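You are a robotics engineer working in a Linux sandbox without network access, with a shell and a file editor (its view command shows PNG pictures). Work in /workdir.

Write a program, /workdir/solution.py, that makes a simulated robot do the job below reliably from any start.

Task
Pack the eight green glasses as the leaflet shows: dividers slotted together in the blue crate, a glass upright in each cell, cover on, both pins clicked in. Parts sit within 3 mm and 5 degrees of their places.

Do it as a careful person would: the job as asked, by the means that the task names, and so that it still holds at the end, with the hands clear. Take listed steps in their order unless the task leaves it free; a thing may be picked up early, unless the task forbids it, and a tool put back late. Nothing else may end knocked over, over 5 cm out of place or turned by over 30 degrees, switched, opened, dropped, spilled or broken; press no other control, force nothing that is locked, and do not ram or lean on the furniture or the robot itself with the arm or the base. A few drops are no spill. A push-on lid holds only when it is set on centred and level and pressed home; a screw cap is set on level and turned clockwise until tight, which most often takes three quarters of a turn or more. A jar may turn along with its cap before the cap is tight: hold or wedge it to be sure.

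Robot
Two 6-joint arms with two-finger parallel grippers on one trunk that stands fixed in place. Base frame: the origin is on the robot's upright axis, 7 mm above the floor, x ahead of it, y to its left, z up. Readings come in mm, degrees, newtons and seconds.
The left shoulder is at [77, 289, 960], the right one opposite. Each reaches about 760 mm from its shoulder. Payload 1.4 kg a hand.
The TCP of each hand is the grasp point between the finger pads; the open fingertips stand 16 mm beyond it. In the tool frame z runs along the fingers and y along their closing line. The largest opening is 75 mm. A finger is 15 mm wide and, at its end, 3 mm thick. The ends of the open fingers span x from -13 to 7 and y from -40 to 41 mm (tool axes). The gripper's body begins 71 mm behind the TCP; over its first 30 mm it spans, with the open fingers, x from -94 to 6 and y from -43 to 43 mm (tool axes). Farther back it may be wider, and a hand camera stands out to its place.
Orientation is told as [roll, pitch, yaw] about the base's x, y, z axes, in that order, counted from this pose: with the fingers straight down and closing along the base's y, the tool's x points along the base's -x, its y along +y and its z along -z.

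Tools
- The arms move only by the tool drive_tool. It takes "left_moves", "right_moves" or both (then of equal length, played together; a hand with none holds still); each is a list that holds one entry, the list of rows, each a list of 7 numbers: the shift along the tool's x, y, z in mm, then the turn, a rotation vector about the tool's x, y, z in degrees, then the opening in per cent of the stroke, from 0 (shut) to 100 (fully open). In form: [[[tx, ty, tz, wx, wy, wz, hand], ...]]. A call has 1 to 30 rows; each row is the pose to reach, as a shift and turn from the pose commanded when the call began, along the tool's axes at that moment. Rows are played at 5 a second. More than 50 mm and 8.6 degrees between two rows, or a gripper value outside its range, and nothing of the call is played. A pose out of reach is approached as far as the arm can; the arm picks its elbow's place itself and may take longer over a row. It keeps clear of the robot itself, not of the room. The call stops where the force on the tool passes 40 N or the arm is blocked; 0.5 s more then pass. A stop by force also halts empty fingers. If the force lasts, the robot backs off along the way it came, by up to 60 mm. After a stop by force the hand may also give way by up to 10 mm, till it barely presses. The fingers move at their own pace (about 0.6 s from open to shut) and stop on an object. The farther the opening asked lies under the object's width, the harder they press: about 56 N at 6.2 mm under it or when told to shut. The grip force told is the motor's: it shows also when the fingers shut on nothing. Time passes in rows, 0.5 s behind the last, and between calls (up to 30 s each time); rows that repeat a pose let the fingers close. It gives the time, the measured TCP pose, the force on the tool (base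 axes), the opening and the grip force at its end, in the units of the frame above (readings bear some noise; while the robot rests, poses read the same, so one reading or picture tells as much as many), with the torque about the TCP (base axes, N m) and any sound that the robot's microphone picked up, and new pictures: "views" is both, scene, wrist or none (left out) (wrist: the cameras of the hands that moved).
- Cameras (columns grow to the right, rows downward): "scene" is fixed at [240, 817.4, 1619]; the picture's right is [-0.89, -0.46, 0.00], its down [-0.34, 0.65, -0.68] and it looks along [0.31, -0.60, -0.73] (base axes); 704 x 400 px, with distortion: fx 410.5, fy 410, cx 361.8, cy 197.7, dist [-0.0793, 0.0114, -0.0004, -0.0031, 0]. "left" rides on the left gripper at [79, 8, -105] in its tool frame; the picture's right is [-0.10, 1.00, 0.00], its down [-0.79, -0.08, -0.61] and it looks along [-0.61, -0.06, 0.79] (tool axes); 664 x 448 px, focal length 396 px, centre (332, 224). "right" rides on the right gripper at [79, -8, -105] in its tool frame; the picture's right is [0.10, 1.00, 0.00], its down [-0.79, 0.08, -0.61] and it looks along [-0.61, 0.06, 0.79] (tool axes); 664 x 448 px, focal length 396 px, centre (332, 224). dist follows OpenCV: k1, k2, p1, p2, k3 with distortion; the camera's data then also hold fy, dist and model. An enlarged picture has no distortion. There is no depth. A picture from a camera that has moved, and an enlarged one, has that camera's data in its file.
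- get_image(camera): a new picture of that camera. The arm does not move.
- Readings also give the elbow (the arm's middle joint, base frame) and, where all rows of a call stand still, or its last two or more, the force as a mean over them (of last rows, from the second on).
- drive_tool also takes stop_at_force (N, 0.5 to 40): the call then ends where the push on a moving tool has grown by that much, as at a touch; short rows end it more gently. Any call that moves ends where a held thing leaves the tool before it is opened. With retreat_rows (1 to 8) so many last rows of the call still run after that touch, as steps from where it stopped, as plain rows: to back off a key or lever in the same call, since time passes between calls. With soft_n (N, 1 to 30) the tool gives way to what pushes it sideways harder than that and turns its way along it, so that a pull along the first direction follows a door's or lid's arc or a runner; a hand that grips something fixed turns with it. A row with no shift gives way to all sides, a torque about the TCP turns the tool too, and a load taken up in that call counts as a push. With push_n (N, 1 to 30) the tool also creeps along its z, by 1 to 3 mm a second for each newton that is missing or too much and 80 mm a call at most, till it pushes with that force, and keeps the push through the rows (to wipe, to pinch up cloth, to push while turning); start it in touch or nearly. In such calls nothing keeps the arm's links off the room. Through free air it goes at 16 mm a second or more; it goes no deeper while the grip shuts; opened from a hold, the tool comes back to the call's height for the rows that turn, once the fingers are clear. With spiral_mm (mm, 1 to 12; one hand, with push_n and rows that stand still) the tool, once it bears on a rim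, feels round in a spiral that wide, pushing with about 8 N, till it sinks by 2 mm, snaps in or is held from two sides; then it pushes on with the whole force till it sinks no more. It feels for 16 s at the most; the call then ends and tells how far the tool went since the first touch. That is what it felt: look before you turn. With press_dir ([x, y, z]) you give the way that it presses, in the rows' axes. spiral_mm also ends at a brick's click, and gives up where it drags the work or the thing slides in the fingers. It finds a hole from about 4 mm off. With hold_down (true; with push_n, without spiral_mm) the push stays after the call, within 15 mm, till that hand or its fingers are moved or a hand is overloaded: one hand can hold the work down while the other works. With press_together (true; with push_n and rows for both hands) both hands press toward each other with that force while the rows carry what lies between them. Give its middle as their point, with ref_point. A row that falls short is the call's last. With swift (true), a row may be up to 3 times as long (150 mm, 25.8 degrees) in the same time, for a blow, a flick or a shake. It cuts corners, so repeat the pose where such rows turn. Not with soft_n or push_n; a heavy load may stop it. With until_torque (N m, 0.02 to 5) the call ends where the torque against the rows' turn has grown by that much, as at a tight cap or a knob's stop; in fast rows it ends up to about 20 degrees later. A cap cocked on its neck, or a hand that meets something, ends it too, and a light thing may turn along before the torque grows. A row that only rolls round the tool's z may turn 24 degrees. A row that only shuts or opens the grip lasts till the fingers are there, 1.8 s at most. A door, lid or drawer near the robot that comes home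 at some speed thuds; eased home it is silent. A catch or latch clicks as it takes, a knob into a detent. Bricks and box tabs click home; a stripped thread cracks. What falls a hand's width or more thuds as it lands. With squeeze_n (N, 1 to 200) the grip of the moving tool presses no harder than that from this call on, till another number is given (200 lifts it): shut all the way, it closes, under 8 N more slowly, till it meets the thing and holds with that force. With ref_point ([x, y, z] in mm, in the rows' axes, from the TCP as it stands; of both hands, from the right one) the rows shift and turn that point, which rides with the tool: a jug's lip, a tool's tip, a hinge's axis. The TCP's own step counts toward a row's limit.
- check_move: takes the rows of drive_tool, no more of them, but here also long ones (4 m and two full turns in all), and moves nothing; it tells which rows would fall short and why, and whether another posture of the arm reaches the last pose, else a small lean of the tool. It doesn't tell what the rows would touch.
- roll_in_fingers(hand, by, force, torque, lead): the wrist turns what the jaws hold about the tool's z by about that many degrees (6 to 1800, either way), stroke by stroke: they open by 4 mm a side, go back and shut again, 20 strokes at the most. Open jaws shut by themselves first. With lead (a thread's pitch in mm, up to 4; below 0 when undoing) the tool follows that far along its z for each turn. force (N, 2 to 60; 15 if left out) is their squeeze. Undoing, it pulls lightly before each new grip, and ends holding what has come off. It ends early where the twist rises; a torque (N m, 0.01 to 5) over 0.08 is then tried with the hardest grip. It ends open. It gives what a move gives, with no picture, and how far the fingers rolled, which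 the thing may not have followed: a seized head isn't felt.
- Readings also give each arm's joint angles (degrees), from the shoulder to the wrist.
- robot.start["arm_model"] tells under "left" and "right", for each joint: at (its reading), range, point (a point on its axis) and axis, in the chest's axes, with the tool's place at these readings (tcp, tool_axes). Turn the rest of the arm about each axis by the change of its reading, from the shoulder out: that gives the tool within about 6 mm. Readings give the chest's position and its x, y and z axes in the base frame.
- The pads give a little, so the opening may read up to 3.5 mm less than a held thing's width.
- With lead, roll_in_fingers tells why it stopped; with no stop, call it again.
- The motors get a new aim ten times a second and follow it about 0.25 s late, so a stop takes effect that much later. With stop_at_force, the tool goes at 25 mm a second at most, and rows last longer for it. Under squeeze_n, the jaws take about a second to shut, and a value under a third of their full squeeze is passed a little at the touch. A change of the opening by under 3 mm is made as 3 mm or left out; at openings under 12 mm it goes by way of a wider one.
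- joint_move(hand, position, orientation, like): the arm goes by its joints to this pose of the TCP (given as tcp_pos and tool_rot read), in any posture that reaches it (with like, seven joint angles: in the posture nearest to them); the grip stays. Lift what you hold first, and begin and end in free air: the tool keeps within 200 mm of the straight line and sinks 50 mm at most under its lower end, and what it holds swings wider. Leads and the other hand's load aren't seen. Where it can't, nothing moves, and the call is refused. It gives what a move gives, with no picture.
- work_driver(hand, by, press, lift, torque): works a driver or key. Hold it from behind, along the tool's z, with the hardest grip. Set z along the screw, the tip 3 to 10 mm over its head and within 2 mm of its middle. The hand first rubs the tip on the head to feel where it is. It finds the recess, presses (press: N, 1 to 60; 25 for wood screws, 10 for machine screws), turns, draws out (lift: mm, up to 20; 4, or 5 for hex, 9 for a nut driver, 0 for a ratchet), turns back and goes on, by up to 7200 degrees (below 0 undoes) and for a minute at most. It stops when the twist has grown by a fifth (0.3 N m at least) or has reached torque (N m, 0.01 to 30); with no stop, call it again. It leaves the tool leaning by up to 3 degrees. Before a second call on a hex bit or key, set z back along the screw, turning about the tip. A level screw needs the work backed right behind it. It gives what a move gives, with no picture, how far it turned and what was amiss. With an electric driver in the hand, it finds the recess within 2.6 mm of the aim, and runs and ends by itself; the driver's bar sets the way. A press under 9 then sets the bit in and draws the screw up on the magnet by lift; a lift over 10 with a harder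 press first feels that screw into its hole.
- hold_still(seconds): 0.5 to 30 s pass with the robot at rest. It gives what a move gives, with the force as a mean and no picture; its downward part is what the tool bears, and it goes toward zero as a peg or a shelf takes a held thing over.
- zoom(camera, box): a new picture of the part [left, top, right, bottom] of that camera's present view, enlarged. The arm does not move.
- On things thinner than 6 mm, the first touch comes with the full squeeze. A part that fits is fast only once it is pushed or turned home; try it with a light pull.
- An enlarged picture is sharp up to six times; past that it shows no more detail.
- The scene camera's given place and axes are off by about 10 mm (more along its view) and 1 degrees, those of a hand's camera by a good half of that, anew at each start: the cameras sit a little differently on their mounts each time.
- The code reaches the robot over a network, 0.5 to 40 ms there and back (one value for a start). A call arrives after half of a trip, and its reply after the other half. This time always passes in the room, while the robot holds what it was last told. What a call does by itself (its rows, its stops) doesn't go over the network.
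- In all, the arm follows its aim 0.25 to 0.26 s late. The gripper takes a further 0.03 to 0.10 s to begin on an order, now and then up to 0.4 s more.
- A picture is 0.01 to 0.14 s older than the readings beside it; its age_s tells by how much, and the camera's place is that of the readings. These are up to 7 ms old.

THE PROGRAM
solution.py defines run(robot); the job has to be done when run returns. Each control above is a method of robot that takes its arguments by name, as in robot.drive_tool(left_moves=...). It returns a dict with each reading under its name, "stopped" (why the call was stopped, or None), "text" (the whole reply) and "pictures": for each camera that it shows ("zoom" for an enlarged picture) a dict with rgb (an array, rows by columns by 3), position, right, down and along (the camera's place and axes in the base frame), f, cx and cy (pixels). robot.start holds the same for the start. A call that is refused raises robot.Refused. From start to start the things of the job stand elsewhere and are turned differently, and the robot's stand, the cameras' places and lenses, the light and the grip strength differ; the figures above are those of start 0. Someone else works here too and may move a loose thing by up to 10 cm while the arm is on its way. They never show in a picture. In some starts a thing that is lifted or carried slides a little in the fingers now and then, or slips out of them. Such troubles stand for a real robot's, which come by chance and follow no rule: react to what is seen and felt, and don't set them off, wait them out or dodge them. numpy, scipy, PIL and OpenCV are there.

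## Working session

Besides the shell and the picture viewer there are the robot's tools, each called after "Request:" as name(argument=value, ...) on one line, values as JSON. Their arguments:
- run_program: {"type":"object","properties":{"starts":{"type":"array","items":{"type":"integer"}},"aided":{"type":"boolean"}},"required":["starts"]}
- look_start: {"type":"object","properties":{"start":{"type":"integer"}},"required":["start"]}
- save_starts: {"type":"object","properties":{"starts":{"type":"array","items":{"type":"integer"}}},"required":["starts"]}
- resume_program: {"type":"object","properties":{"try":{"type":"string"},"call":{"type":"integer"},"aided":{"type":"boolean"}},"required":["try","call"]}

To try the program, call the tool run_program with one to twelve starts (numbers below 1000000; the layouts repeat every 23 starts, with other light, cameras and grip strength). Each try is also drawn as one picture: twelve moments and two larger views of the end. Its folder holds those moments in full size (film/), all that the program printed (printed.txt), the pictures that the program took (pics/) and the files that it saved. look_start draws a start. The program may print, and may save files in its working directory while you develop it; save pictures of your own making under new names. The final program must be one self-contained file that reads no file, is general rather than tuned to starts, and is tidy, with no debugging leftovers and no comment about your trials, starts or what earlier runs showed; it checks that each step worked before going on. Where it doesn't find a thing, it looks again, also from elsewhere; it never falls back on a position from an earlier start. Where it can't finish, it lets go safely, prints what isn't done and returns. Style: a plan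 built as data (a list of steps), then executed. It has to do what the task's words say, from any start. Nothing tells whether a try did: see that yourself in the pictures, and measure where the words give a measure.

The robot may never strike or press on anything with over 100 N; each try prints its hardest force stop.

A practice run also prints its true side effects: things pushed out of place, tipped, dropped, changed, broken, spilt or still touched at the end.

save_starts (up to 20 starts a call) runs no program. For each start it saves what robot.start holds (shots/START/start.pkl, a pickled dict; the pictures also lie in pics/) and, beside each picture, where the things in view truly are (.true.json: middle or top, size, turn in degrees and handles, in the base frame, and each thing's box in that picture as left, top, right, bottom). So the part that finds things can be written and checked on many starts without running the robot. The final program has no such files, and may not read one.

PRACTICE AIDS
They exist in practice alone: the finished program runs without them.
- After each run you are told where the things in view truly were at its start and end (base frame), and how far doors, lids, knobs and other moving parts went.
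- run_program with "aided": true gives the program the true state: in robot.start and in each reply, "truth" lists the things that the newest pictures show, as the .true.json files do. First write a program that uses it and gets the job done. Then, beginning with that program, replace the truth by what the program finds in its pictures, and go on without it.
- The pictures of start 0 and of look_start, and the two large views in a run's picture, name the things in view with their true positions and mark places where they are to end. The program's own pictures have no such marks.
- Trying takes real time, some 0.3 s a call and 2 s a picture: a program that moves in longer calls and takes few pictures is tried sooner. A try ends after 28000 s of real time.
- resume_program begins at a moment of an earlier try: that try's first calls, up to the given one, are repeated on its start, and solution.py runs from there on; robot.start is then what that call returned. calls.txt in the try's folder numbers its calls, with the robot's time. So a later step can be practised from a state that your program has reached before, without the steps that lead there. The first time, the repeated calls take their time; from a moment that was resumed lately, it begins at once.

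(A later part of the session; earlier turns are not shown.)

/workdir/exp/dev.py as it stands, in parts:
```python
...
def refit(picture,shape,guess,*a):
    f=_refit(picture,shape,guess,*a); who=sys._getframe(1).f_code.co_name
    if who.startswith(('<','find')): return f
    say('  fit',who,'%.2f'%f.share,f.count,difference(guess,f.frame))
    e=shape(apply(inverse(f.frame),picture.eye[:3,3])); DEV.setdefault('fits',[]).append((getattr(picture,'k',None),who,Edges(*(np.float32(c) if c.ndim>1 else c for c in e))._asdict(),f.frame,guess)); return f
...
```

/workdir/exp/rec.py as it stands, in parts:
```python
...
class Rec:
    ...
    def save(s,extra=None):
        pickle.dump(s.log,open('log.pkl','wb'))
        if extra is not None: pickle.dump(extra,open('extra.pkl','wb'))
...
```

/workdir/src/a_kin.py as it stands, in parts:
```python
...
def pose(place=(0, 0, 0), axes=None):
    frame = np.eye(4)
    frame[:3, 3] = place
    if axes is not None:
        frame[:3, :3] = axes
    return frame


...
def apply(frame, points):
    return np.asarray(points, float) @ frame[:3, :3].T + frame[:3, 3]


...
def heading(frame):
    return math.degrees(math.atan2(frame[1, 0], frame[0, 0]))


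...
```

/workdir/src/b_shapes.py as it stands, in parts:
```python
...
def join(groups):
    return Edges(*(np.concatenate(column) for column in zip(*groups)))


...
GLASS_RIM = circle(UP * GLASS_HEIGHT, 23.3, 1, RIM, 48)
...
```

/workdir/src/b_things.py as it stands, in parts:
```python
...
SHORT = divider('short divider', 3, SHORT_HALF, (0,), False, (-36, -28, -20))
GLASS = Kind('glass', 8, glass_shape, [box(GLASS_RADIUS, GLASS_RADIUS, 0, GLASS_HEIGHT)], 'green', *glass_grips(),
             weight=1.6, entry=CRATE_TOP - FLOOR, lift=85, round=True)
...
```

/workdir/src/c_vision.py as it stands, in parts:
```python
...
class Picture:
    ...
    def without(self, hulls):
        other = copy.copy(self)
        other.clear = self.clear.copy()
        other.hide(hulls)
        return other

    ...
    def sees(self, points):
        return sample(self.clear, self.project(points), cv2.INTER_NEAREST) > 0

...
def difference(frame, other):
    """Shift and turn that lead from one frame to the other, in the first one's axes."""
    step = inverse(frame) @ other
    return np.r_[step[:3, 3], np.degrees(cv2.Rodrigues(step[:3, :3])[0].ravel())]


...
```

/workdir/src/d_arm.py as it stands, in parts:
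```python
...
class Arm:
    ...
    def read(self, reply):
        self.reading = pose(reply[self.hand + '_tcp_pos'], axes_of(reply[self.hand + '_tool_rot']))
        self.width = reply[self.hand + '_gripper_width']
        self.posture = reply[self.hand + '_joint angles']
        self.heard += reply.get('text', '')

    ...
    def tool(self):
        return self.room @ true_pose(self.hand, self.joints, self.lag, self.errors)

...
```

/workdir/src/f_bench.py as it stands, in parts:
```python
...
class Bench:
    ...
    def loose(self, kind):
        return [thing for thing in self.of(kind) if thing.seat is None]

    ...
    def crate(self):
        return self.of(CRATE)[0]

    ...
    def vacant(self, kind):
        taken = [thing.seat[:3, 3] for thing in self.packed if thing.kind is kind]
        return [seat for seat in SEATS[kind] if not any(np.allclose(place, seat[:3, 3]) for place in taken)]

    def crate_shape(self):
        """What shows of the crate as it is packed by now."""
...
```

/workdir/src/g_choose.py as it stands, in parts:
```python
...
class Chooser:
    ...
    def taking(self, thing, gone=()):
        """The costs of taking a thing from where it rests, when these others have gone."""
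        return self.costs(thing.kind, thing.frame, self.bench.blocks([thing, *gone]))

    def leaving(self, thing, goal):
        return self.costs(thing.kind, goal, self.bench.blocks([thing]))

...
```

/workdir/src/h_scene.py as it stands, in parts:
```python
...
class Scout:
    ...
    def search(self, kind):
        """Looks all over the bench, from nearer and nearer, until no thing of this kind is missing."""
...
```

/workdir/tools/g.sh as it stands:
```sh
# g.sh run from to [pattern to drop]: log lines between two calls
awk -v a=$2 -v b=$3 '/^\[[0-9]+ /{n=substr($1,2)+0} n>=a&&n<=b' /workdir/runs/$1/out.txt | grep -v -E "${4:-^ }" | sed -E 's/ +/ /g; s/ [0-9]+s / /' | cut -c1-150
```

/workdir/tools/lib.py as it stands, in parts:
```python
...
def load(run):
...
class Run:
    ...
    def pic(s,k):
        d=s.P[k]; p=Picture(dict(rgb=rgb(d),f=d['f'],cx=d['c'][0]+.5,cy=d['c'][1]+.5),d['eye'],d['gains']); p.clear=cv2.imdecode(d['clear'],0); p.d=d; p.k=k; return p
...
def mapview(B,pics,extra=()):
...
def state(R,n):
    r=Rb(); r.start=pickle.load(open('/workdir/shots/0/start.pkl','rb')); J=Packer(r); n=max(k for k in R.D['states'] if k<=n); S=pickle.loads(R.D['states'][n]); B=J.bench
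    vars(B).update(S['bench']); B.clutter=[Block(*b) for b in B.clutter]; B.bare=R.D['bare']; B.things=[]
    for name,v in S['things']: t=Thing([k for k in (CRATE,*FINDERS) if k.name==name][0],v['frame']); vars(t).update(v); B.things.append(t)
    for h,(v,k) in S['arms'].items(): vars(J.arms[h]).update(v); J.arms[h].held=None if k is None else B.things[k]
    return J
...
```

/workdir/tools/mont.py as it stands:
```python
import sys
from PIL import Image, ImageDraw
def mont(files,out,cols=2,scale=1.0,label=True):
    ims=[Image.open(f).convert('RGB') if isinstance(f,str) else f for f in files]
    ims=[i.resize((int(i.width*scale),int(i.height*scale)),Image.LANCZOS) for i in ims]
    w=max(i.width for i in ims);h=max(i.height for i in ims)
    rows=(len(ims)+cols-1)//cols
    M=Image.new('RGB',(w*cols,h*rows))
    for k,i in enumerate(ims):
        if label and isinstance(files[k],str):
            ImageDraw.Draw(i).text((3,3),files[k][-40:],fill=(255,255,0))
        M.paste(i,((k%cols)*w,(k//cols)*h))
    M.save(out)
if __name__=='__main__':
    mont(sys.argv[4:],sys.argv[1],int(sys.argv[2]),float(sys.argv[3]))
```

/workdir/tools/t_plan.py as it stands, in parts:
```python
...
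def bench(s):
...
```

```bash
cd /workdir && bash tools/g.sh 023_start6 185 290 'XXX' | head -80; grep -h -B3 -A3 "offer" runs/02[0-3]*/out.txt | grep -A1 "width 13" | grep offer | sed -E 's/.*offer -> //' | tr '\n' ';'
```

```text
[186 p62] fit see_held 1.00 37 [-0.1 0.2 0. -0.4 -0.1 0.2]
[186 p62] see_held -> width 2.0 true-est [ 2.1 1.2 -2.9] yaw -0.2 tilt 0/0.5
[186 p62] take -> width 2.0 lag [ 0.1 -0.8 -0.2 0.3 -0. 0.1]
[188 p63] fit see_held 0.97 36 [-0.1 0.2 0.1 -0.4 -0.3 0.3]
[188 p63] see_held -> width 2.0 true-est [-0.4 1.7 -1.9] yaw 0.2 tilt 1/0.6
[188 p63] fit see_crate 0.98 324 [ 0.4 -0.5 0.3 -0. -0.1 -0.1]
[192 p64] fit see_held 1.00 37 [-0.1 0.2 0. -0.4 -0.2 0.3]
[192 p64] see_held -> width 2.0 true-est [ 0.9 -0.1 -1.6] yaw 0.1 tilt 0/0.2
[192 p64] fit see_crate 0.98 283 [-0.6 0.4 -0.1 -0.1 -0. 0.1]
[197 p64] offer -> True (0, 0, 0) 2.2
[203 p65] fit in_seat 1.00 36 [-0. -0.3 0.1 0. -0. -0.1]
[203 p65] insert -> TRUE [array([ 0.5, -0.1, 0. , 0. ])]
[203 p65] CRATE_MOVE call 203 cpu 18 [('long ', 1), ('short', 3), ('cover', 1), ('glass', 8), ('pin', 2), ('pin h', 1)]
[203 p65] crate_move -> None
[203 p65] CARRY short divider 1 call 203 cpu 18
[205 p66] TAKE left short divider [649.9 386.5 762.7] tilt 0 lean 25 cost 1.8 grip 26
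[207 p67] fit see_thing 0.72 71 [ 0.9 2.3 0.7 0.2 -0.1 -0.1]
[211 p68] fit see_thing 0.79 100 [ 0.4 -0.2 -1.8 -0. -0. -0.1]
[214 p69] fit see_held 1.00 37 [-3.4 -0.1 0.1 -0.5 0.2 0.3]
[214 p69] see_held -> width 2.0 true-est [ 2.1 -0.6 -0.7] yaw -0.1 tilt 0/1.1
[214 p69] take -> width 2.0 lag [ 0.1 -1.6 1.1 -0.5 0.1 0.1]
[216 p70] fit see_held 0.67 32 [0.9 0.2 0.4 0. 0.3 0.5]
[216 p70] see_held -> width 2.0 true-est [0.7 2.9 2.9] yaw 0.6 tilt 1/0.9
[216 p70] fit see_crate 0.97 276 [-0.7 1. 0.3 0.2 0.2 -0. ]
[220 p71] fit see_held 0.81 30 [-1.2 0.1 -0.4 -0.3 -5.7 -0.1]
[220 p71] see_held -> width 2.0 true-est [ 0.7 -0.5 -0.4] yaw -1.0 tilt 1/6.0
[220 p71] fit see_crate 0.96 308 [-0.5 0.5 -0.3 -0.1 -0.1 0.1]
[223 p71] offer -> False (0, 0, 0) 24.4
[226 p72] fit see_held 1.00 37 [-0.5 0.3 -0.3 -0.1 -9.8 -0.4]
[226 p72] see_held -> width 2.0 true-est [ 2.9 1.4 -2.8] yaw -1.2 tilt 5/4.3
[226 p72] fit see_crate 0.50 172 [-1.5 -1.2 -1.2 0.2 0. 0.2]
[234 p72] offer -> False (0, 0, 0) 46.1
[237 p73] fit see_held 0.97 36 [ -1. 0.2 -0.5 -0.2 -10.1 -0.1]
[237 p73] see_held -> width 2.0 true-est [ 0.5 3. -1.5] yaw -0.6 tilt 4/0.6
[237 p73] fit see_crate 0.94 319 [-1.2 -3.3 0. 0. 0. -0.1]
[240 p73] offer -> False (2.5, 0, 0) 25.6
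[243 p74] fit see_held 0.97 36 [ -1. 0.2 -0.5 -0.2 -10. -0.1]
[243 p74] see_held -> width 2.0 true-est [ 2.5 1.7 -2.1] yaw -0.2 tilt 5/0.2
[243 p74] fit see_crate 0.76 259 [-1.8 -2.3 -0.1 0.1 -0.1 -0.1]
[247 p74] offer -> False (-2.5, 0, 0) 39.9
[250 p75] fit see_held 1.00 37 [ -1. 0.2 -0.4 -0.3 -10.1 -0.1]
[250 p75] see_held -> width 2.0 true-est [ 0.7 -0.2 -1.7] yaw -0.1 tilt 5/0.4
[250 p75] fit see_crate 0.96 295 [-0.4 -0. 0.1 -0. 0.1 0. ]
[254 p76] fit see_held 0.77 36 [ 0.1 0. 0.1 -0.2 -0.3 0.8]
[254 p76] see_held -> width 2.0 true-est [-1.3 4.6 4.8] yaw 1.0 tilt 5/10.0
[254 p76] fit see_crate 0.97 334 [ 0.5 -0.8 -0.4 -0. 0.1 -0.1]
[261 p76] offer -> False (0, 2, 0) 23.2
[264 p77] fit see_held 0.75 27 [-4.7 -0.3 -0.4 -0.7 -0.6 0.9]
[264 p77] see_held -> width 2.0 true-est [ 0.5 -0.4 4.9] yaw 0.6 tilt 11/0.4
[264 p77] fit see_crate 0.95 317 [-1. 1. 0.5 -0.1 -0. 0.2]
[267 p77] offer -> False (0, -2, 0) 23.4
[270 p78] fit see_held 0.97 34 [-5.2 -0.5 -0.7 -0.9 -0.9 1.1]
[270 p78] see_held -> width 2.0 true-est [-0.2 -0.6 5.9] yaw 0.9 tilt 12/0.5
[270 p78] fit see_crate 0.95 322 [-0.3 0.4 -0. 0. -0. -0.1]
[274 p78] offer -> False (0, 0, 0.8) 22.0
[277 p79] fit see_held 0.85 29 [-6.4 -0.5 0.4 -0.8 0.1 1.2]
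[277 p79] see_held -> width 2.0 true-est [-2.1 -0.8 8.2] yaw 0.9 tilt 14/0.8
[277 p79] fit see_crate 0.95 326 [ 1.1 -0.4 -0. 0. 0. -0.1]
[283 p79] offer -> False (0, 0, -0.8) 11.8
[286 p80] fit see_held 0.40 19 [ 0.1 0. 0. -0.2 -0.3 1.3]
[286 p80] see_held -> width 2.0 true-est [ 0.1 -0.8 10.5] yaw 0.9 tilt 20/0.5
[286 p80] fit see_crate 0.97 291 [-1.2 0.7 0.2 0.1 0. 0. ]
[290 p81] fit see_held 0.49 23 [ 0.1 0. 0. -0.2 -0.2 1.2]
[290 p81] see_held -> width 2.0 true-est [-2.1 6.5 12.6] yaw 1.5 tilt 19/1.0
[290 p81] fit see_crate 0.97 337 [ 1.5 -0.7 -0.4 -0. 0. -0.2]
True (0, 0, 0) -0.3;True (0, 0, 0) 0.4;True (0, 0, 0) 0.6;True (0, 0, 0) 1.0;False (0, 0, 0) 8.4;True (0, 0, 0) 4.1;True (0, 0, 0) 0.1;True (0, 0, 0) 0.3;
```

```bash
cd /workdir && bash tools/g.sh 023_start15 80 290 'XXX' | head -120; cat tools/v.py
```

```text
[83 p36] CRATE_MOVE call 83 cpu 9 [('long ', 1), ('short', 3), ('cover', 1), ('glass', 8), ('pin', 2), ('pin h', 1)]
[83 p36] crate_move -> (1, array([ 82.9, -55.3, -0. , 0. , 0. , 36.2]))
[83 p36] LOCATE_CRATE right
[85 p37] fit see_crate 1.00 354 [ 0.4 -0.9 0.1 -0. 0. 0.1]
[85 p37] locate_crate -> [ 534.4 -240.6 740.9] 143.8697538692284
[85 p37] TAKE right crate [ 534.4 -240.6 763.9] tilt 0 lean 10 cost 0.5 grip 3
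[87 p38] fit see_crate 0.79 188 [-1.8 0.5 0.1 -0.1 0.2 -0.1]
[91 p39] fit see_crate 0.56 74 [ 0.7 0.3 -0.2 0.1 -0.2 -0. ]
[94 p40] fit see_held 0.73 49 [-0. -0.1 0.2 -1.8 0.2 0.4]
[94 p40] see_held -> width 8.6 true-est [ -1.2 -2.1 -22.1] yaw -0.1 tilt 2/2.0
[94 p40] take -> width 8.6 lag [-0.1 -1.7 -0.6 0.6 1.2 -0.2]
[94 p40] SET_DOWN [ 500. -148. 740.8]
[96 p41] fit see_held 0.74 49 [-0.1 -0.4 3.1 -0.6 0.2 0.2]
[96 p41] see_held -> width 8.6 true-est [ 79.4 -57.7 -27.7] yaw -35.9 tilt 1/1.5
[106 p41] LOCATE_CRATE right
[108 p42] fit see_crate 0.89 324 [-2.7 3. -1.4 0.8 1.4 0.2]
[108 p42] locate_crate -> [ 501.5 -147.2 741.1] 0.257731921017618
[108 p42] CRATE_MOVE call 108 cpu 13 [('long ', 1), ('short', 3), ('cover', 1), ('glass', 8), ('pin', 2), ('pin h', 1)]
[108 p42] crate_move -> None
[108 p42] CARRY long divider 1 call 108 cpu 16
[111 p43] TAKE left long divider [617.6 151.3 774.3] tilt 0 lean 40 cost 4.1 grip 14
[113 p44] fit see_thing 0.52 100 [ 1.3 4.2 -3. 0.4 0. -0.1]
the long divider is not where it was
[115 p44] CRATE_MOVE call 115 cpu 16 [('long ', 1), ('short', 3), ('cover', 1), ('glass', 8), ('pin', 2), ('pin h', 1)]
[115 p44] crate_move -> None
[115 p44] CARRY long divider 1 call 115 cpu 19
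[117 p45] TAKE left long divider [611.6 148.2 769.7] tilt 0 lean 40 cost 4.1 grip 14
[119 p46] fit see_thing 0.79 161 [ 0.2 -0.3 -0.1 -0.1 0.3 0.1]
[123 p47] fit see_thing 0.77 134 [ 0.1 0.8 -0.4 -0. -0. -0.1]
[127 p48] fit see_held 0.93 92 [-0.6 -0.2 -0.7 -0.7 -0.2 0.3]
[127 p48] see_held -> width 2.1 true-est [-2.9 -0.8 0.3] yaw -0.3 tilt 1/1.0
[127 p48] take -> width 2.1 lag [-0.1 -0.6 -0.5 0.1 0. 0. ]
[129 p49] fit see_held 0.94 93 [-0.1 -0.2 -0.7 -0.7 0.1 0.4]
[129 p49] see_held -> width 2.1 true-est [0.3 1.2 0.3] yaw 0.4 tilt 1/0.7
[129 p49] fit see_crate 0.87 159 [ 1. -0.7 0. -0.2 0. 0.1]
[133 p50] fit see_held 0.94 93 [-0.1 -0.2 -0.8 -0.7 0.1 0.4]
[133 p50] see_held -> width 2.1 true-est [-0.7 -0.8 -0.5] yaw -0.2 tilt 0/0.4
[133 p50] fit see_crate 0.79 140 [ 0.5 0.8 0.4 0. -0.1 0.2]
[136 p50] offer -> False (0, 0, 0) 37.4
[139 p51] fit see_held 0.94 92 [-0.1 -0.2 -0.8 -0.7 -0.1 0.4]
[139 p51] see_held -> width 2.1 true-est [1.8 1. 0.9] yaw 0.0 tilt 1/0.4
[139 p51] fit see_crate 0.80 144 [-0.5 -0.6 -0.7 0. 0.1 -0.1]
[141 p51] offer -> False (0, 0, 0) 38.3
[144 p52] fit see_held 0.94 92 [ 0.1 -0.2 -0.8 -0.6 -0.4 0.4]
[144 p52] see_held -> width 2.1 true-est [ 0.8 -0.1 1.2] yaw 0.0 tilt 1/0.7
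[144 p52] fit see_crate 0.83 146 [-0. -0. -0.2 0.1 0. 0. ]
[152 p52] offer -> False (2.5, 0, 0) 39.7
[155 p53] fit see_held 0.94 92 [ 0.1 -0.2 -0.8 -0.6 -0.5 0.4]
[155 p53] see_held -> width 2.1 true-est [0.9 0.5 0.2] yaw -0.1 tilt 0/0.3
[155 p53] fit see_crate 0.77 141 [-0. -0.2 0.7 -0. -0.1 -0. ]
[161 p53] offer -> True (-2.5, 0, 0) -1.0
[167 p54] fit in_seat 1.00 70 [-0. -0. 0.1 -0. 0. 0.1]
[167 p54] insert -> TRUE [array([0., 0., 0., 0.]), array([ 45., 354., 4., 0.])]
[167 p54] CRATE_MOVE call 167 cpu 20 [('long ', 1), ('short', 3), ('cover', 1), ('glass', 8), ('pin', 2), ('pin h', 1)]
[167 p54] crate_move -> (1, array([ -2.7, -32. , -0.4, -0.1, 0.1, 29.6]))
[168 p54] LOCATE_CRATE right
[170 p55] fit see_crate 1.00 375 [-0.9 0.1 -0.2 0.1 0.1 -0.2]
[170 p55] locate_crate -> [ 501.5 -147.9 741. ] 0.20977467438930136
[170 p55] TAKE right crate [ 501.6 -148. 764. ] tilt 0 lean 0 cost 0.3 grip 2
[172 p56] fit see_crate 0.85 231 [ 0. -0.4 -0.5 0.2 0.1 0. ]
[176 p57] fit see_crate 0.90 77 [-0. 0.8 0.4 -0.1 0.2 -0. ]
[180 p58] fit see_held 0.95 72 [-0. -0.6 1.2 -1.7 0.5 0.5]
[180 p58] see_held -> width 8.3 true-est [ -1.6 1. -17.5] yaw 0.5 tilt 3/1.3
[180 p58] take -> width 8.3 lag [-0. -1.7 -0.9 1.1 0.8 -0.1]
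[180 p58] SET_DOWN [ 500. -180. 740.8]
[182 p59] fit see_held 0.78 58 [ 0. -0.2 1.5 -0.5 -1. -0.4]
[182 p59] see_held -> width 8.3 true-est [ 1.8 27.3 -21.4] yaw -31.0 tilt 1/2.4
[194 p59] LOCATE_CRATE right
[196 p60] fit see_crate 1.00 374 [-2.3 2.4 -4.6 0.9 1.2 0.1]
[196 p60] locate_crate -> [ 502.1 -179.2 740.7] 30.112536279569174
[196 p60] CRATE_MOVE call 196 cpu 24 [('long ', 1), ('short', 3), ('cover', 1), ('glass', 8), ('pin', 2), ('pin h', 1)]
[196 p60] crate_move -> None
[196 p60] CARRY short divider 3 call 196 cpu 27
[199 p61] TAKE left short divider [547.5 205.2 769.5] tilt 0 lean 35 cost 2.3 grip 28
[201 p62] fit see_thing 0.74 71 [ 0.2 0.1 0.5 -0. 0.1 0. ]
[205 p63] fit see_thing 0.76 75 [ 0.1 -0.5 -0.2 -0. -0. 0.1]
[209 p64] fit see_held 0.83 44 [ 0.3 -0.1 -0.2 -0.6 -0.6 0.1]
[209 p64] see_held -> width 2.1 true-est [-0.2 0.1 -0.5] yaw -0.1 tilt 1/1.0
[209 p64] take -> width 2.1 lag [ 0.2 -0.6 -0.1 -0.1 0.2 0.2]
[211 p65] fit see_held 0.83 44 [ 0.1 -0.1 -0.2 -0.5 -0.3 0.3]
[211 p65] see_held -> width 2.1 true-est [1.2 0.4 0. ] yaw -0.3 tilt 1/0.2
[211 p65] fit see_crate 0.97 309 [-1.2 -0.5 0.4 -0.2 0.1 -0.1]
[215 p66] fit see_held 0.86 44 [ 0.1 -0.1 -0.2 -0.5 -0.7 0.2]
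[215 p66] see_held -> width 2.1 true-est [-0.6 -0.4 -0.1] yaw -0.1 tilt 0/0.5
[215 p66] fit see_crate 0.96 262 [ 0.6 0.1 0.1 -0. -0. 0.1]
[220 p66] offer -> True (0, 0, 0) -1.1
[226 p67] fit in_seat 1.00 36 [-0. 0.2 0. -0. 0. 0. ]
[226 p67] insert -> TRUE [array([ 0.4, -0.2, 0. , 0. ])]
[226 p67] CRATE_MOVE call 226 cpu 28 [('long ', 1), ('short', 3), ('cover', 1), ('glass', 8), ('pin', 2), ('pin h', 1)]
[226 p67] crate_move -> None
[226 p67] CARRY short divider 2 call 226 cpu 30
[228 p68] TAKE left short divider [629.5 230.5 770.1] tilt 0 lean 40 cost 2.7 grip 44
[230 p69] fit see_thing 0.77 88 [-0.3 -0. -0.4 -0.1 0. 0. ]
[234 p70] fit see_thing 0.72 87 [ 0. 0.7 -0. 0.1 -0. -0. ]
[237 p71] fit see_held 0.82 59 [ 0. -0.2 0.1 -0.7 0.4 0.4]
[237 p71] see_held -> width 2.1 true-est [-1.3 -0.6 -2.4] yaw 0.1 tilt 1/1.5
[237 p71] take -> width 2.1 lag [ 0.1 -0.8 0.1 -0.4 0.1 0. ]
[239 p72] fit see_held 0.82 60 [-0.1 -0.1 -0. -0.7 -0. 0.3]
[239 p72] see_held -> width 2.1 true-est [ 1.2 -0.8 -0.4] yaw 0.5 tilt 1/0.7
[239 p72] fit see_crate 0.96 354 [-0.6 -0.2 -0.3 -0. -0. -0.1]
[244 p73] fit see_held 0.79 57 [-0.2 -0.1 -0.1 -0.7 -0. 0.3]
[244 p73] see_held -> width 2.1 true-est [-1.1 -0.3 -0.9] yaw 0.1 tilt 0/0.2
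[244 p73] fit see_crate 0.96 301 [ 1. 0.7 -0.8 -0. 0.1 0.1]
[252 p73] offer -> False (0, 0, 0) 39.3
[255 p74] fit see_held 0.75 54 [ 0. -0. 0. -0.6 -0.3 0.2]
[255 p74] see_held -> width 2.1 true-est [ 1.6 -0.1 -1.2] yaw 0.1 tilt 0/0.4
[255 p74] fit see_crate 0.96 300 [-1.3 -1.2 0.7 -0. -0.1 -0.1]
[260 p74] offer -> True (0, 0, 0) -0.5
[266 p75] fit in_seat 1.00 36 [-0. 1.1 0. -0.1 0. 0.2]
[266 p75] insert -> TRUE [array([ 0., -0., 0., 0.]), array([ 0.9, -0.5, 0. , 0. ])]
[266 p75] CRATE_MOVE call 266 cpu 31 [('long ', 1), ('short', 3), ('cover', 1), ('glass', 8), ('pin', 2), ('pin h', 1)]
[266 p75] crate_move -> None
[266 p75] CARRY short divider 1 call 266 cpu 34
no hand can take the short divider to its place
[269 p76] CRATE_MOVE call 269 cpu 34 [('long ', 1), ('short', 3), ('cover', 1), ('glass', 8), ('pin', 2), ('pin h', 1)]
[269 p76] crate_move -> None
[269 p76] CARRY short divider 1 call 269 cpu 37
no hand can take the short divider to its place
[272 p77] CRATE_MOVE call 272 cpu 37 [('long ', 1), ('short', 3), ('cover', 1), ('glass', 8), ('pin', 2), ('pin h', 1)]
[272 p77] crate_move -> None
"""v.py [-s scale] [-c cols] run:k[:l,t,r,b] ... : pictures with their logged fits"""
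from lib import *
a=sys.argv[1:]; sc=1.; cols=3; raw=False
while a[0][0]=='-':
    if a[0]=='-s': sc=float(a[1]); a=a[2:]
    elif a[0]=='-c': cols=int(a[1]); a=a[2:]
    elif a[0]=='-r': raw=True; a=a[1:]
ims=[]; runs={}
for x in a:
    r,ks,*bx=x.split(':'); R=runs.get(r) or runs.setdefault(r,Run(r))
    for k in map(int,ks.split(',')):
        p=R.pic(k); bb=tuple(map(int,bx[0].split(','))) if bx else None
        items=[] if raw else [((lambda eye,e=Edges(**e):keep(e,p.sees(apply(f,e.points))) if False else e),f) for kk,who,e,f,g in R.D.get('fits',[]) if kk==k and len(e['cue'])]
        ims.append(draw(p,items,z=664/(bb[2]-bb[0]) if bb else 1,box=bb,text=f'{r}:{k}'))
mont(ims,'view/a.png',min(cols,len(ims)),sc)
```

```bash
cd /workdir && python3 tools/v.py -c 3 -s 0.8 6:69,71,73,76,78,80:180,60,500,400
```

```text
(no output)
```

View /workdir/view/a.png

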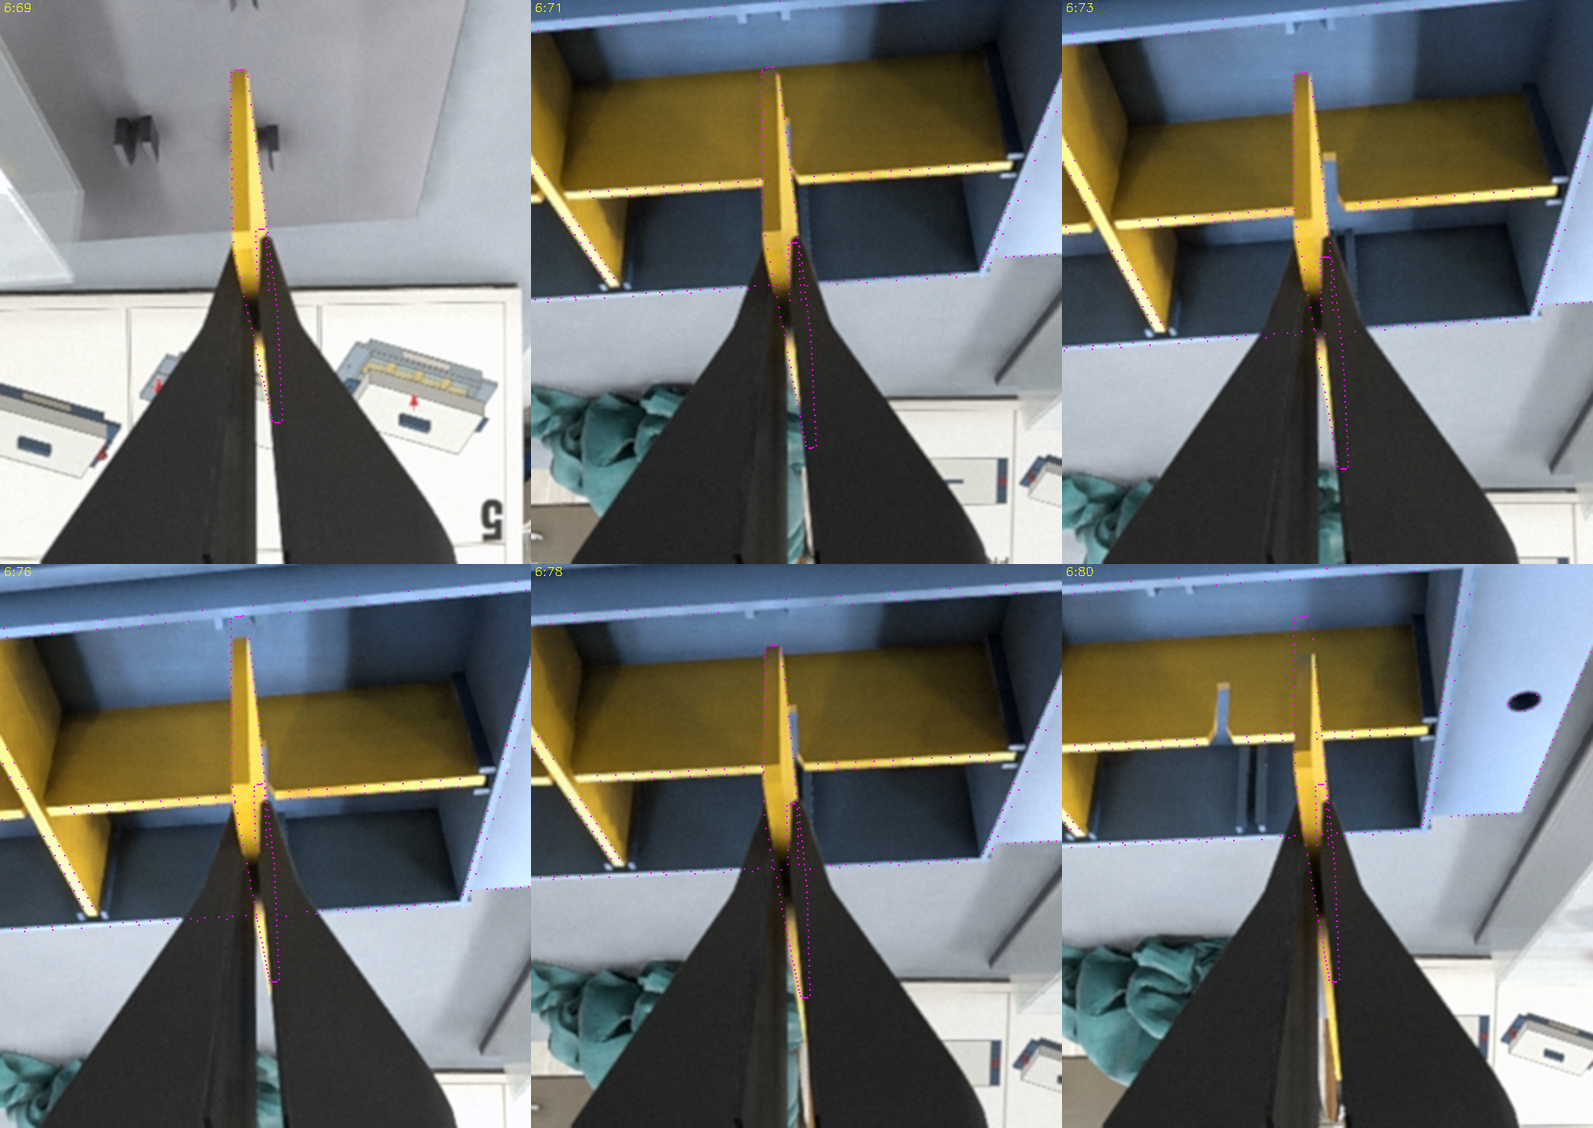

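```bash
cd /workdir && cat tools/slides.py; for r in 018 019 020 021 023; do python3 tools/slides.py $r; done 2>&1 | cut -c1-200 | head -70
```

```text
import sys,glob,re,numpy as np
for d in sorted(sum((glob.glob(f'/workdir/runs/{a}*') for a in sys.argv[1:]),[])):
    kind=None; first=None; out=[]
    for l in open(d+'/out.txt'):
        m=re.search(r'TAKE (\w+) (\w+)',l)
        if m: kind=m[2]; first=None
        m=re.search(r'p(\d+)\].*fit see_held ([\d.]+) (\d+) \[(.*)\]',l)
        if m:
            v=np.array(m[4].split(),float)
            if first is not None and (abs(v-first)[:3].max()>2.2 or abs(v-first)[3:].max()>3.5): out.append(f'p{m[1]} {kind} {m[2]} {np.round(v-first).astype(int).tolist()}')
            first=v
    if out: print(d.split('/')[-1],'; '.join(out[:8]))
019_start10 p67 glass 0.96 [3, 0, 1, -1, 0, 0]; p74 glass 0.93 [3, 0, 1, 0, 0, 0]; p81 glass 0.85 [3, 0, 2, -1, 0, 0]; p95 glass 0.81 [2, 0, 1, 1, 0, 0]; p102 glass 0.78 [4, 0, 1, 0, 0, 0]; p109 glass
019_start12 p79 glass 0.89 [3, 0, 1, 0, 0, 0]; p86 glass 0.65 [1, 0, -2, 0, 0, 0]; p100 glass 0.80 [10, 0, -2, 0, -5, 0]; p101 glass 0.72 [-4, 0, 1, 0, 3, 0]; p107 glass 0.69 [4, 1, 0, 0, 1, 0]; p146 
019_start14 p114 glass 0.74 [2, 0, 2, 0, 0, 0]; p121 glass 0.83 [0, 0, -4, 0, 0, 0]; p128 glass 0.85 [0, 0, -4, -1, 0, 0]; p137 glass 0.75 [4, 0, -1, 0, -3, 0]; p160 pin 0.78 [1, 0, -1, 1, -4, 0]; p16
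019_start3 p39 long 0.89 [0, 0, 0, 0, 5, 0]; p41 long 0.89 [-2, 0, 1, 0, 0, 0]; p42 long 0.89 [2, 0, -1, 0, 0, 0]; p43 long 0.89 [1, 0, -3, 0, 0, 0]; p44 long 0.91 [-2, 0, 3, 0, -4, 0]; p45 long 0.91 
019_start4 p112 glass 0.69 [3, 0, 0, 0, 1, 0]; p176 glass 0.87 [0, 0, -2, 0, 1, 0]; p177 glass 0.80 [-1, 0, 0, 0, 8, 0]; p179 glass 0.49 [-6, 0, 0, 0, -10, 0]; p180 glass 0.30 [5, 0, 0, 0, 0, 0]; p181
020_start8 p85 glass 0.73 [5, 0, -3, 1, -4, 0]; p162 pin 1.00 [3, 0, -5, -1, -8, 0]
020_start9 p80 glass 0.68 [1, 0, 16, 0, 0, 0]; p158 pin 1.00 [1, 0, -2, 0, -10, 0]
021_start41 p48 crate 0.87 [0, 0, -5, -3, 0, 0]
023_start1 p39 crate 0.65 [0, 0, 3, 1, 0, 0]
023_start15 p41 crate 0.74 [0, 0, 3, 1, 0, 0]
023_start6 p70 short 0.67 [4, 0, 0, 0, 0, 0]; p71 short 0.81 [-2, 0, -1, 0, -6, -1]; p72 short 1.00 [1, 0, 0, 0, -4, 0]; p76 short 0.77 [1, 0, 0, 0, 10, 1]; p77 short 0.75 [-5, 0, 0, 0, 0, 0]; p80 sho
023_start7 p41 crate 0.89 [0, 1, -3, -1, 0, 0]
```

```bash
cd /workdir && cat > tools/q.py <<'E'
from lib import *
R=Run('15'); J=state(R,269); B=J.bench; C=J.chooser
t=B.loose(SHORT)[0]; print(t.frame[:3,3],heading(t.frame)); T=C.taking(t)
for a in (0,1):
    for tw in (0,1): print(a,tw,[(int(g//15),int(g%15*5-30),round(c,1)) for g,c in enumerate(T[a,tw]) if c<100])
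s=B.vacant(SHORT)[0]; print(s[:3,3],(B.crate.frame@s)[:3,3]); L=C.leaving(t,B.crate.frame@s)
for a in (0,1):
    for tw in (0,1): print(a,tw,[(int(g//15),int(g%15*5-30),round(c,1)) for g,c in enumerate(L[a,tw]) if c<100][-6:])
mapview(B,[R.pic(k) for k in range(24,37)]).save('view/a.png')
E
python3 tools/q.py
```

```text
[694.07 173.46 748.17] 166.97079409406027
0 0 []
0 1 [(0, 35, np.float64(1.3)), (0, 40, np.float64(1.4)), (1, 35, np.float64(1.2)), (1, 40, np.float64(1.3)), (2, 35, np.float64(1.3)), (2, 40, np.float64(1.3))]
1 0 []
1 1 []
[64.  0.  4.] [ 556.92 -148.98  744.69]
0 0 []
0 1 []
1 0 [(2, -30, np.float64(3.4)), (2, -25, np.float64(3.4)), (2, -20, np.float64(3.4)), (2, -15, np.float64(3.3)), (2, -10, np.float64(3.2)), (2, -5, np.float64(3.3))]
1 1 [(2, 15, np.float64(2.4)), (2, 20, np.float64(1.8)), (2, 25, np.float64(1.6)), (2, 30, np.float64(1.6)), (2, 35, np.float64(1.8)), (2, 40, np.float64(6.4))]
```

View /workdir/view/a.png

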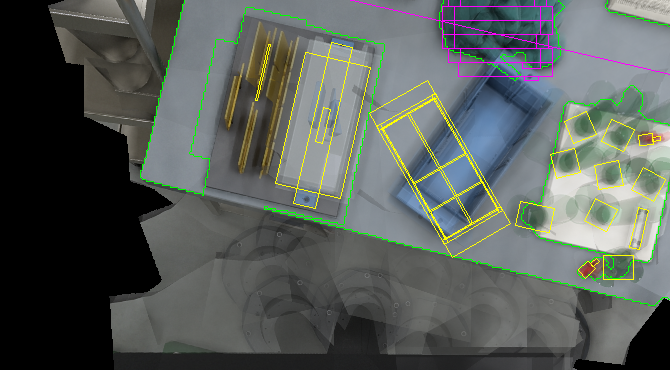

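```bash
cd /workdir && cat > tools/gl.py <<'E'
import sys,glob,re,numpy as np
A=[]
for d in sorted(sum((glob.glob(f'/workdir/runs/{a}*') for a in sys.argv[1:]),[])):
    out=[]
    for l in open(d+'/out.txt'):
        m=re.search(r'TAKE (\w+) (\w+).*lean (\d+)',l)
        if m: kind=m[2]; lean=m[3]
        m=re.search(r'insert -> TRUE \[array\(\[(.*?)\]',l)
        if m and kind=='glass': v=np.array(m[1].split(','),float); A.append(np.hypot(*v[:2])); out.append('%s:%.1f,%.1f'%(lean,*v[:2]))
    if out: print(d.split('/')[-1],' '.join(out))
A=np.array(A); print(len(A),np.percentile(A,[50,80,90,97,100]),(A>3).mean())
E
python3 tools/gl.py 019 020 021 023; python3 - <<'E'
import pickle
D=pickle.load(open('/workdir/runs/023_start7/dev.pkl','rb'))
for t in D['pics'][-1]['truth']:
    if 'crate' in t['name'] or 'dessert' in t['name']: print(t); 
    if 'dessert' in t['name']: break
E
```

```text
019_start10 10:0.5,-0.3 15:1.5,-1.7 10:-1.6,0.7 6:0.5,2.0 15:1.1,-4.1 20:4.6,-2.2 25:1.4,-1.8 25:3.4,-3.2
019_start12 15:1.6,-2.7 15:1.9,-2.0 20:0.6,-1.8 20:3.9,-2.8 25:4.3,-2.1 25:2.3,-3.3 35:0.8,-1.1 35:4.6,-2.4
019_start14 10:-1.4,1.5 25:-0.5,-2.9 25:-0.4,-1.1 30:1.3,-6.5 35:-0.5,-1.2 40:0.9,-2.4 40:2.2,-2.0 45:4.0,-5.2
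019_start4 4:0.4,-1.2 18:1.0,-1.1 20:5.2,-0.7 20:4.3,-0.2 25:3.5,-5.0
020_start1 0:0.6,0.3 0:1.0,0.5 15:0.1,-0.4 10:0.2,-0.7 15:-2.5,-1.0 15:-1.0,-0.5 25:-0.6,-0.3 30:0.1,1.4
020_start13 10:1.1,-0.5 15:-0.6,-0.3 25:-2.2,1.8 25:-0.4,-0.3 25:-2.5,1.8 30:-2.0,0.7
020_start16 15:-0.7,-0.2 15:-0.6,-0.5 15:0.1,-1.8 20:0.4,-2.0 25:0.2,-2.1 30:1.1,-0.4 35:0.6,-1.5 35:1.2,-0.7
020_start7 15:-2.5,-3.2 15:-0.5,-0.7 15:-1.5,-0.3 20:-2.0,-0.4 25:-0.3,0.3 25:-2.1,-0.3 30:-1.9,2.9
020_start8 15:0.3,-0.5 15:0.4,-0.8 15:-0.6,-0.5 20:-0.3,-0.7 10:-0.0,-0.2 25:1.1,2.4 26:2.7,-1.9 25:-2.9,-2.2
020_start9 0:2.5,-0.8 0:1.7,-1.1 0:2.5,-1.5 5:0.2,1.5 0:0.7,1.2 10:-0.4,0.3 10:0.0,0.9 5:2.7,0.8
021_start23 5:-2.1,1.7
021_start33 10:-1.3,2.8
021_start40 5:2.0,3.4
021_start41 8:1.0,2.5
021_start42 5:-2.6,-4.3
023_start1 0:0.0,-0.8 5:1.5,-0.5 0:3.2,1.0 15:1.1,1.4 10:1.3,0.3 15:-0.0,0.8 20:2.6,0.4 20:2.5,-0.0
023_start6 10:-0.9,-1.4 5:0.8,-1.8 0:0.3,-2.1 15:1.5,-0.9 10:0.3,-1.7 4:-1.1,-0.1 12:2.9,-2.1 29:0.4,-0.5
023_start7 0:-1.8,-1.3 10:-0.1,-0.3 15:-1.0,-3.3 10:2.2,-1.3 15:0.2,-2.5 20:0.9,-2.1 25:-0.4,-0.2 30:0.5,-1.8
103 [2.03960781 3.23629727 4.29271833 5.24339654 6.62872537] 0.23300970873786409
{'name': 'blue glass crate', 'centre': [357.0, 71.0, 754.0], 'size': [331.0, 135.0, 46.0], 'yaw': -96.0, 'tilt': 0, 'foot_top_z': [731.0, 777.0]}
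{'name': 'green dessert glass', 'centre': [337.0, 170.0, 768.0], 'size': [49.0, 47.0, 66.0], 'yaw': 145.0, 'tilt': 0, 'foot_top_z': [735.0, 801.0]}
```

```bash
cd /workdir && cat > tools/q.py <<'E'
from lib import *
import re
for run in sys.argv[1:]:
    R=Run(run); L=open(R.run+'/out.txt').read().split('\n'); print(run)
    for i,l in enumerate(L):
        m=re.search(r'TAKE (\w+) (\w+).*lean (\d+)',l)
        if m: kind=m[2]; lean=m[3]
        m=re.search(r'\[(\d+) \d+s p(\d+)\] insert -> TRUE \[array\(\[(.*?)\]',l)
        if m and kind=='glass':
            n,k=int(m[1]),int(m[2]); J=state(R,n); B=J.bench; J0=state(R,n-1)
            old=[t.seat[:3,3] for t in J0.bench.packed]; g=[t for t in B.packed if not any(np.allclose(t.seat[:3,3],o) for o in old)][0]
            seat=pose(g.seat[:3,3]); out=[]
            for kk in range(k,min(k+22,len(R.P))):
                p=R.pic(kk)
                if R.P[kk]['held']=='cover': break
                if R.P[kk]['held']: p=p.without([apply(R.P[kk]['tool']@R.P[kk]['hold'],GLASS.hull)])
                if p.sees(apply(g.frame,GLASS_RIM.points)).mean()<.9: continue
                c=refit(p,B.crate_shape(),B.crate.frame,4,np.array([1,1,1,.2,.2,.3])*2)
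                if c.share<.6 or c.count<60: continue
                f=refit(p,GLASS.shape,c.frame@seat,5,(4,4,.2,.2,.2,.01))
                d=difference(c.frame@seat,f.frame); out.append('%s%.1f,%.1f(%.2f)'%('*' if kk==k else '',*d[:2],f.share))
            print(' ',lean,'true',np.array(m[3].split(','),float)[:2],' '.join(out[:6]))
E
python3 tools/q.py 1 6 7
```

```text
1
  0 true [ 0.  -0.8] *1.0,-0.4(0.76)
  5 true [ 1.5 -0.5] *2.4,0.1(0.79) 2.0,0.2(0.67) 2.0,0.3(0.70) 2.1,0.2(0.85) 1.0,1.2(0.59) 1.7,0.8(0.76)
  0 true [3.2 1. ] *3.8,1.8(0.59)
  15 true [1.1 1.4] *1.1,1.8(0.64)
  10 true [1.3 0.3] *1.8,1.2(0.71) -0.4,1.1(0.65)
  15 true [-0.   0.8] *0.6,1.3(0.61) 0.6,1.8(0.72) 0.8,1.7(0.72) -2.3,1.2(0.34)
  20 true [2.6 0.4] *2.4,1.0(0.70) 3.0,0.6(0.72) -1.2,1.0(0.53)
  20 true [ 2.5 -0. ] *2.0,0.6(0.69) -1.4,-0.5(0.41)
6
  10 true [-0.9 -1.4] *-1.0,-0.8(0.58)
  5 true [ 0.8 -1.8] *0.1,-1.7(0.56) 0.8,-2.9(0.63) 0.5,-2.6(0.67) 0.5,-2.5(0.64) 0.4,-2.1(0.62)
  0 true [ 0.3 -2.1] *-0.3,-2.1(0.70) -0.0,-2.7(0.68) -0.0,-2.3(0.74) 0.7,-1.3(0.72)
  15 true [ 1.5 -0.9] *1.3,-1.1(0.62)
  10 true [ 0.3 -1.7] *-0.5,-1.7(0.65) -0.1,-2.1(0.72) -0.3,-2.0(0.76) -0.4,-2.1(0.72)
  4 true [-1.1 -0.1] *-0.9,-1.1(0.67)
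  12 true [ 2.9 -2.1] *3.5,-3.6(0.58)
  29 true [ 0.4 -0.5] *-0.1,-0.7(0.69) -2.5,0.3(0.59)
7
  0 true [-1.8 -1.3] *-1.1,-1.8(0.78) -1.0,-1.5(0.79) -1.1,-2.0(0.73) -1.1,-1.9(0.73)
  10 true [-0.1 -0.3] *-0.2,-0.9(0.61) 0.5,-0.6(0.63) 0.3,-0.2(0.65)
  15 true [-1.  -3.3] *-0.1,-1.8(0.61)
  10 true [ 2.2 -1.3] *2.1,-1.5(0.45) 1.9,-1.9(0.69) 1.8,-1.6(0.64) 1.9,-1.7(0.64) 1.9,-2.0(0.76)
  15 true [ 0.2 -2.5] *1.2,-2.5(0.58) 1.3,-2.4(0.67) 1.8,-2.3(0.61)
  20 true [ 0.9 -2.1] *1.1,-2.6(0.64) 0.8,-2.5(0.58) 0.7,-2.4(0.63) -0.9,-1.5(0.67)
  25 true [-0.4 -0.2] *1.7,-1.6(0.57) 1.9,-1.5(0.68) 0.2,-0.6(0.65)
  30 true [ 0.5 -1.8] *2.4,-2.9(0.52) 0.7,-1.7(0.57)
```

```bash
cd /workdir && cat > tools/q.py <<'E'
from lib import *
import re
np.set_printoptions(precision=1)
for run in sys.argv[1:]:
    R=Run(run); L=open(R.run+'/out.txt').read().split('\n'); print(run)
    for i,l in enumerate(L):
        m=re.search(r'TAKE (\w+) (\w+).*lean (\d+)',l)
        if m: hand=m[1]; kind=m[2]; lean=m[3]
        m=re.search(r'\[(\d+) \d+s p(\d+)\] insert -> TRUE \[array\(\[(.*?)\]',l)
        if m and kind=='glass':
            n,k=int(m[1]),int(m[2]); J=state(R,n); B=J.bench; J0=state(R,n-1); a=J.arms[hand]
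            old=[t.seat[:3,3] for t in J0.bench.packed]; g=[t for t in B.packed if not any(np.allclose(t.seat[:3,3],o) for o in old)][0]
            p=R.pic(k); c=refit(p,B.crate_shape(),B.crate.frame,4,np.array([1,1,1,.2,.2,.3])*2)
            f=refit(p,lambda e:GLASS_RIM,c.frame@g.seat,5,(4,4,.2,.2,.2,.01)); d=difference(c.frame@g.seat,f.frame)
            tr=g.seat[:3,:3].T@np.array(m[3].split(','),float)[:3]; out=[]
            for cn in range(n-8,n-3):
                name,kw,r=R.D['calls'][cn-1]; a.read(r); a.aim=a.reading; out.append(str(difference(g.frame,a.tool@a.hold)[:3]))
            print('%2s'%lean,'true',tr[:2],'seen',d[:2],'%.2f'%f.share,'|',' '.join(out).replace('  ',' '))
E
python3 tools/q.py 1 6 7
```

```text
1
 0 true [-0.6 -0.5] seen [-0.2 -1. ] 0.73 | [-0.2 -1. 12.7] [ 1.5 -0.9 -1.3] [ 2.1 -0.5 -1.8] [ 1.9 -0.7 -1.6] [ 1.6 -1.2 -1.1]
 5 true [1.3 0.8] seen [1.1 1.8] 0.90 | [ 1.3 1.6 14.2] [ 1.5 0.9 -0.8] [ 1.3 1.2 -1.2] [ 1.1 1.7 -0.9] [ 1.1 2.1 -0.7]
 0 true [-2.8  1.8] seen [-3.9  1.9] 0.83 | [-0.5 1.9 13.2] [-1.8 1.2 -1.6] [-1.8 1. -2.1] [-2.  1.1 -1.9] [-2.5 1. -1.7]
15 true [-0.4  1.7] seen [-0.9  2.1] 0.83 | [ 1.1 1.3 13.5] [ 0.9 2. -0.7] [ 0.4 1.7 -0.7] [ 0.  2.5 -0.8] [ 0.3 3.7 -0.6]
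10 true [0.6 1.2] seen [-0.1  1.9] 0.73 | [ 1.9 1. 14.4] [ 1.  2.4 -0.8] [ 0.5 2. -1.4] [ 0.6 2.3 -1.3] [ 0.8 2.9 -0.4]
15 true [-0.6  0.5] seen [-0.8  1.2] 0.77 | [ 2.  1.2 12.3] [ 1.9 1.3 -0.3] [ 1.2 0.4 -1.5] [ 1.4 0.6 -1.3] [ 1.5 0.6 -0.9]
20 true [1.4 2.2] seen [0.7 2.5] 0.81 | [ 2.9 3.1 14.8] [3.5 1.7 0.3] [ 2.9 2.3 -1.3] [ 2.8 3.2 -1.1] [ 3.  3.3 -0.6]
20 true [1.6 1.9] seen [0.7 1.9] 0.81 | [ 2.9 2.2 14.5] [ 1.7 2.6 -1. ] [ 1.6 2.3 -1.8] [ 2.4 1.5 -1.2] [ 2.1 2.4 -1.1]
6
10 true [-0.5  1.6] seen [-1.1  1.2] 0.67 | [ 1.5 -0.2 14.2] [ 1.2 0. -1.1] [ 1.1 -0.1 -1.3] [ 1.1 0.2 -1.1] [ 1.3 -0.1 -1.1]
 5 true [-1.9  0.5] seen [-2.   0.9] 0.71 | [ 1.1 0.4 14.9] [ 0.8 0.4 -0.3] [ 0. -0.6 -1.9] [ 0.1 -0.5 -1.7] [-0.1 -0.4 -1.5]
 0 true [-1.4 -1.6] seen [-2. -1.] 0.83 | [-0.8 0.3 14.3] [-1.2 -0.9 -1.6] [ 0.3 -1.2 -1.9] [ 0.2 -1. -1.7] [-0. -1. -1.4]
15 true [-1.7 -0.6] seen [-1.9 -0.3] 0.81 | [ 1.4 2. 15.3] [ 1.8 0. -0.5] [-0.6 -1. -2.1] [-0.5 -0.9 -1.9] [-0.2 -1.6 -2. ]
10 true [-1.5  0.9] seen [-1.5  1.3] 0.81 | [ 2.3 -0.3 16.4] [1.4 1.4 0. ] [-0.3 0.7 -2.1] [-0.2 0.5 -1.9] [-0.  0.4 -1.8]
 4 true [0.6 0.9] seen [-0.4  1.2] 0.92 | [ 1.8 -0. 15.6] [2. 1.5 1.2] [ 1.2 0.7 -0.5] [ 1.  1.2 -0.3] [1.3 1.2 0.2]
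12 true [-3.5 -0.9] seen [-4.8 -0.3] 0.79 | [ 2.2 0.4 16.1] [3.2 1.3 2.1] [-1.  0.5 -1.7] [-0.9 0.7 -1.4] [-1.1 -0.8 -1.5]
29 true [-0.1 -0.6] seen [-0.8 -0.2] 0.81 | [ 2.7 -0.3 15.1] [ 2.4 -0.9 -0. ] [ 1.2 -0.6 -1.5] [ 1.4 -0.9 -1.3] [ 1.3 -1.2 -1. ]
7
 0 true [-2.2  0.5] seen [-2.4 -0. ] 0.81 | [-0.9 0.3 13.9] [0.1 1.6 0.2] [-0. -0.9 -2.3] [-1.3 -1. -2. ] [-1.4 -0.4 -1.5]
10 true [-0.2  0.3] seen [-0.6  0.4] 0.83 | [ 2.8 1.2 14.5] [ 1.4 0.2 -1. ] [ 1.1 0.6 -0.9] [ 1.1 1.1 -0.7] [ 1.4 0.9 -0.5]
15 true [-1.9  2.9] seen [-1.4  1.1] 0.77 | [ 1.5 0.8 12.7] [ 1.  0.3 -1.4] [ 0.4 0.7 -1.7] [ 0.7 0.5 -1.4] [ 1.  0.5 -1.3]
10 true [-2.4 -0.8] seen [-2.4 -0.7] 0.79 | [ 2.4 1.1 15.8] [-0.6 0.6 -1.4] [-0.6 1.1 -2.2] [-0.3 0.9 -1.9] [-0.5 1.1 -1.6]
15 true [-2.   1.5] seen [-2.7  0.9] 0.83 | [ 0.9 0. 13.4] [1.5 0.5 0.3] [ 0.  0.3 -2.2] [ 0.1 1.1 -1.9] [ 0.1 1.3 -1.6]
20 true [-2.2  0.7] seen [-2.5  0.6] 0.73 | [ 1.5 0.2 14.9] [ 1.3 -0.1 0.2] [-0.2 0.9 -0.9] [ 0.4 0.7 -0.4] [ 0.9 0.4 -0. ]
25 true [0.1 0.4] seen [-1.9 -0.2] 0.79 | [ 2.7 1.6 16.5] [3.9 1.9 2.5] [ 0.1 1.2 -2.1] [ 0.2 1.4 -1.9] [ 1.  1.2 -1.2]
30 true [-1.7  0.8] seen [-3.4  0.1] 0.73 | [ 4.  1.9 17.8] [4.3 1.4 2.5] [-1.1 1.2 -2. ] [-1.1 2. -1.5] [-0.9 2.2 -0.9]
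```

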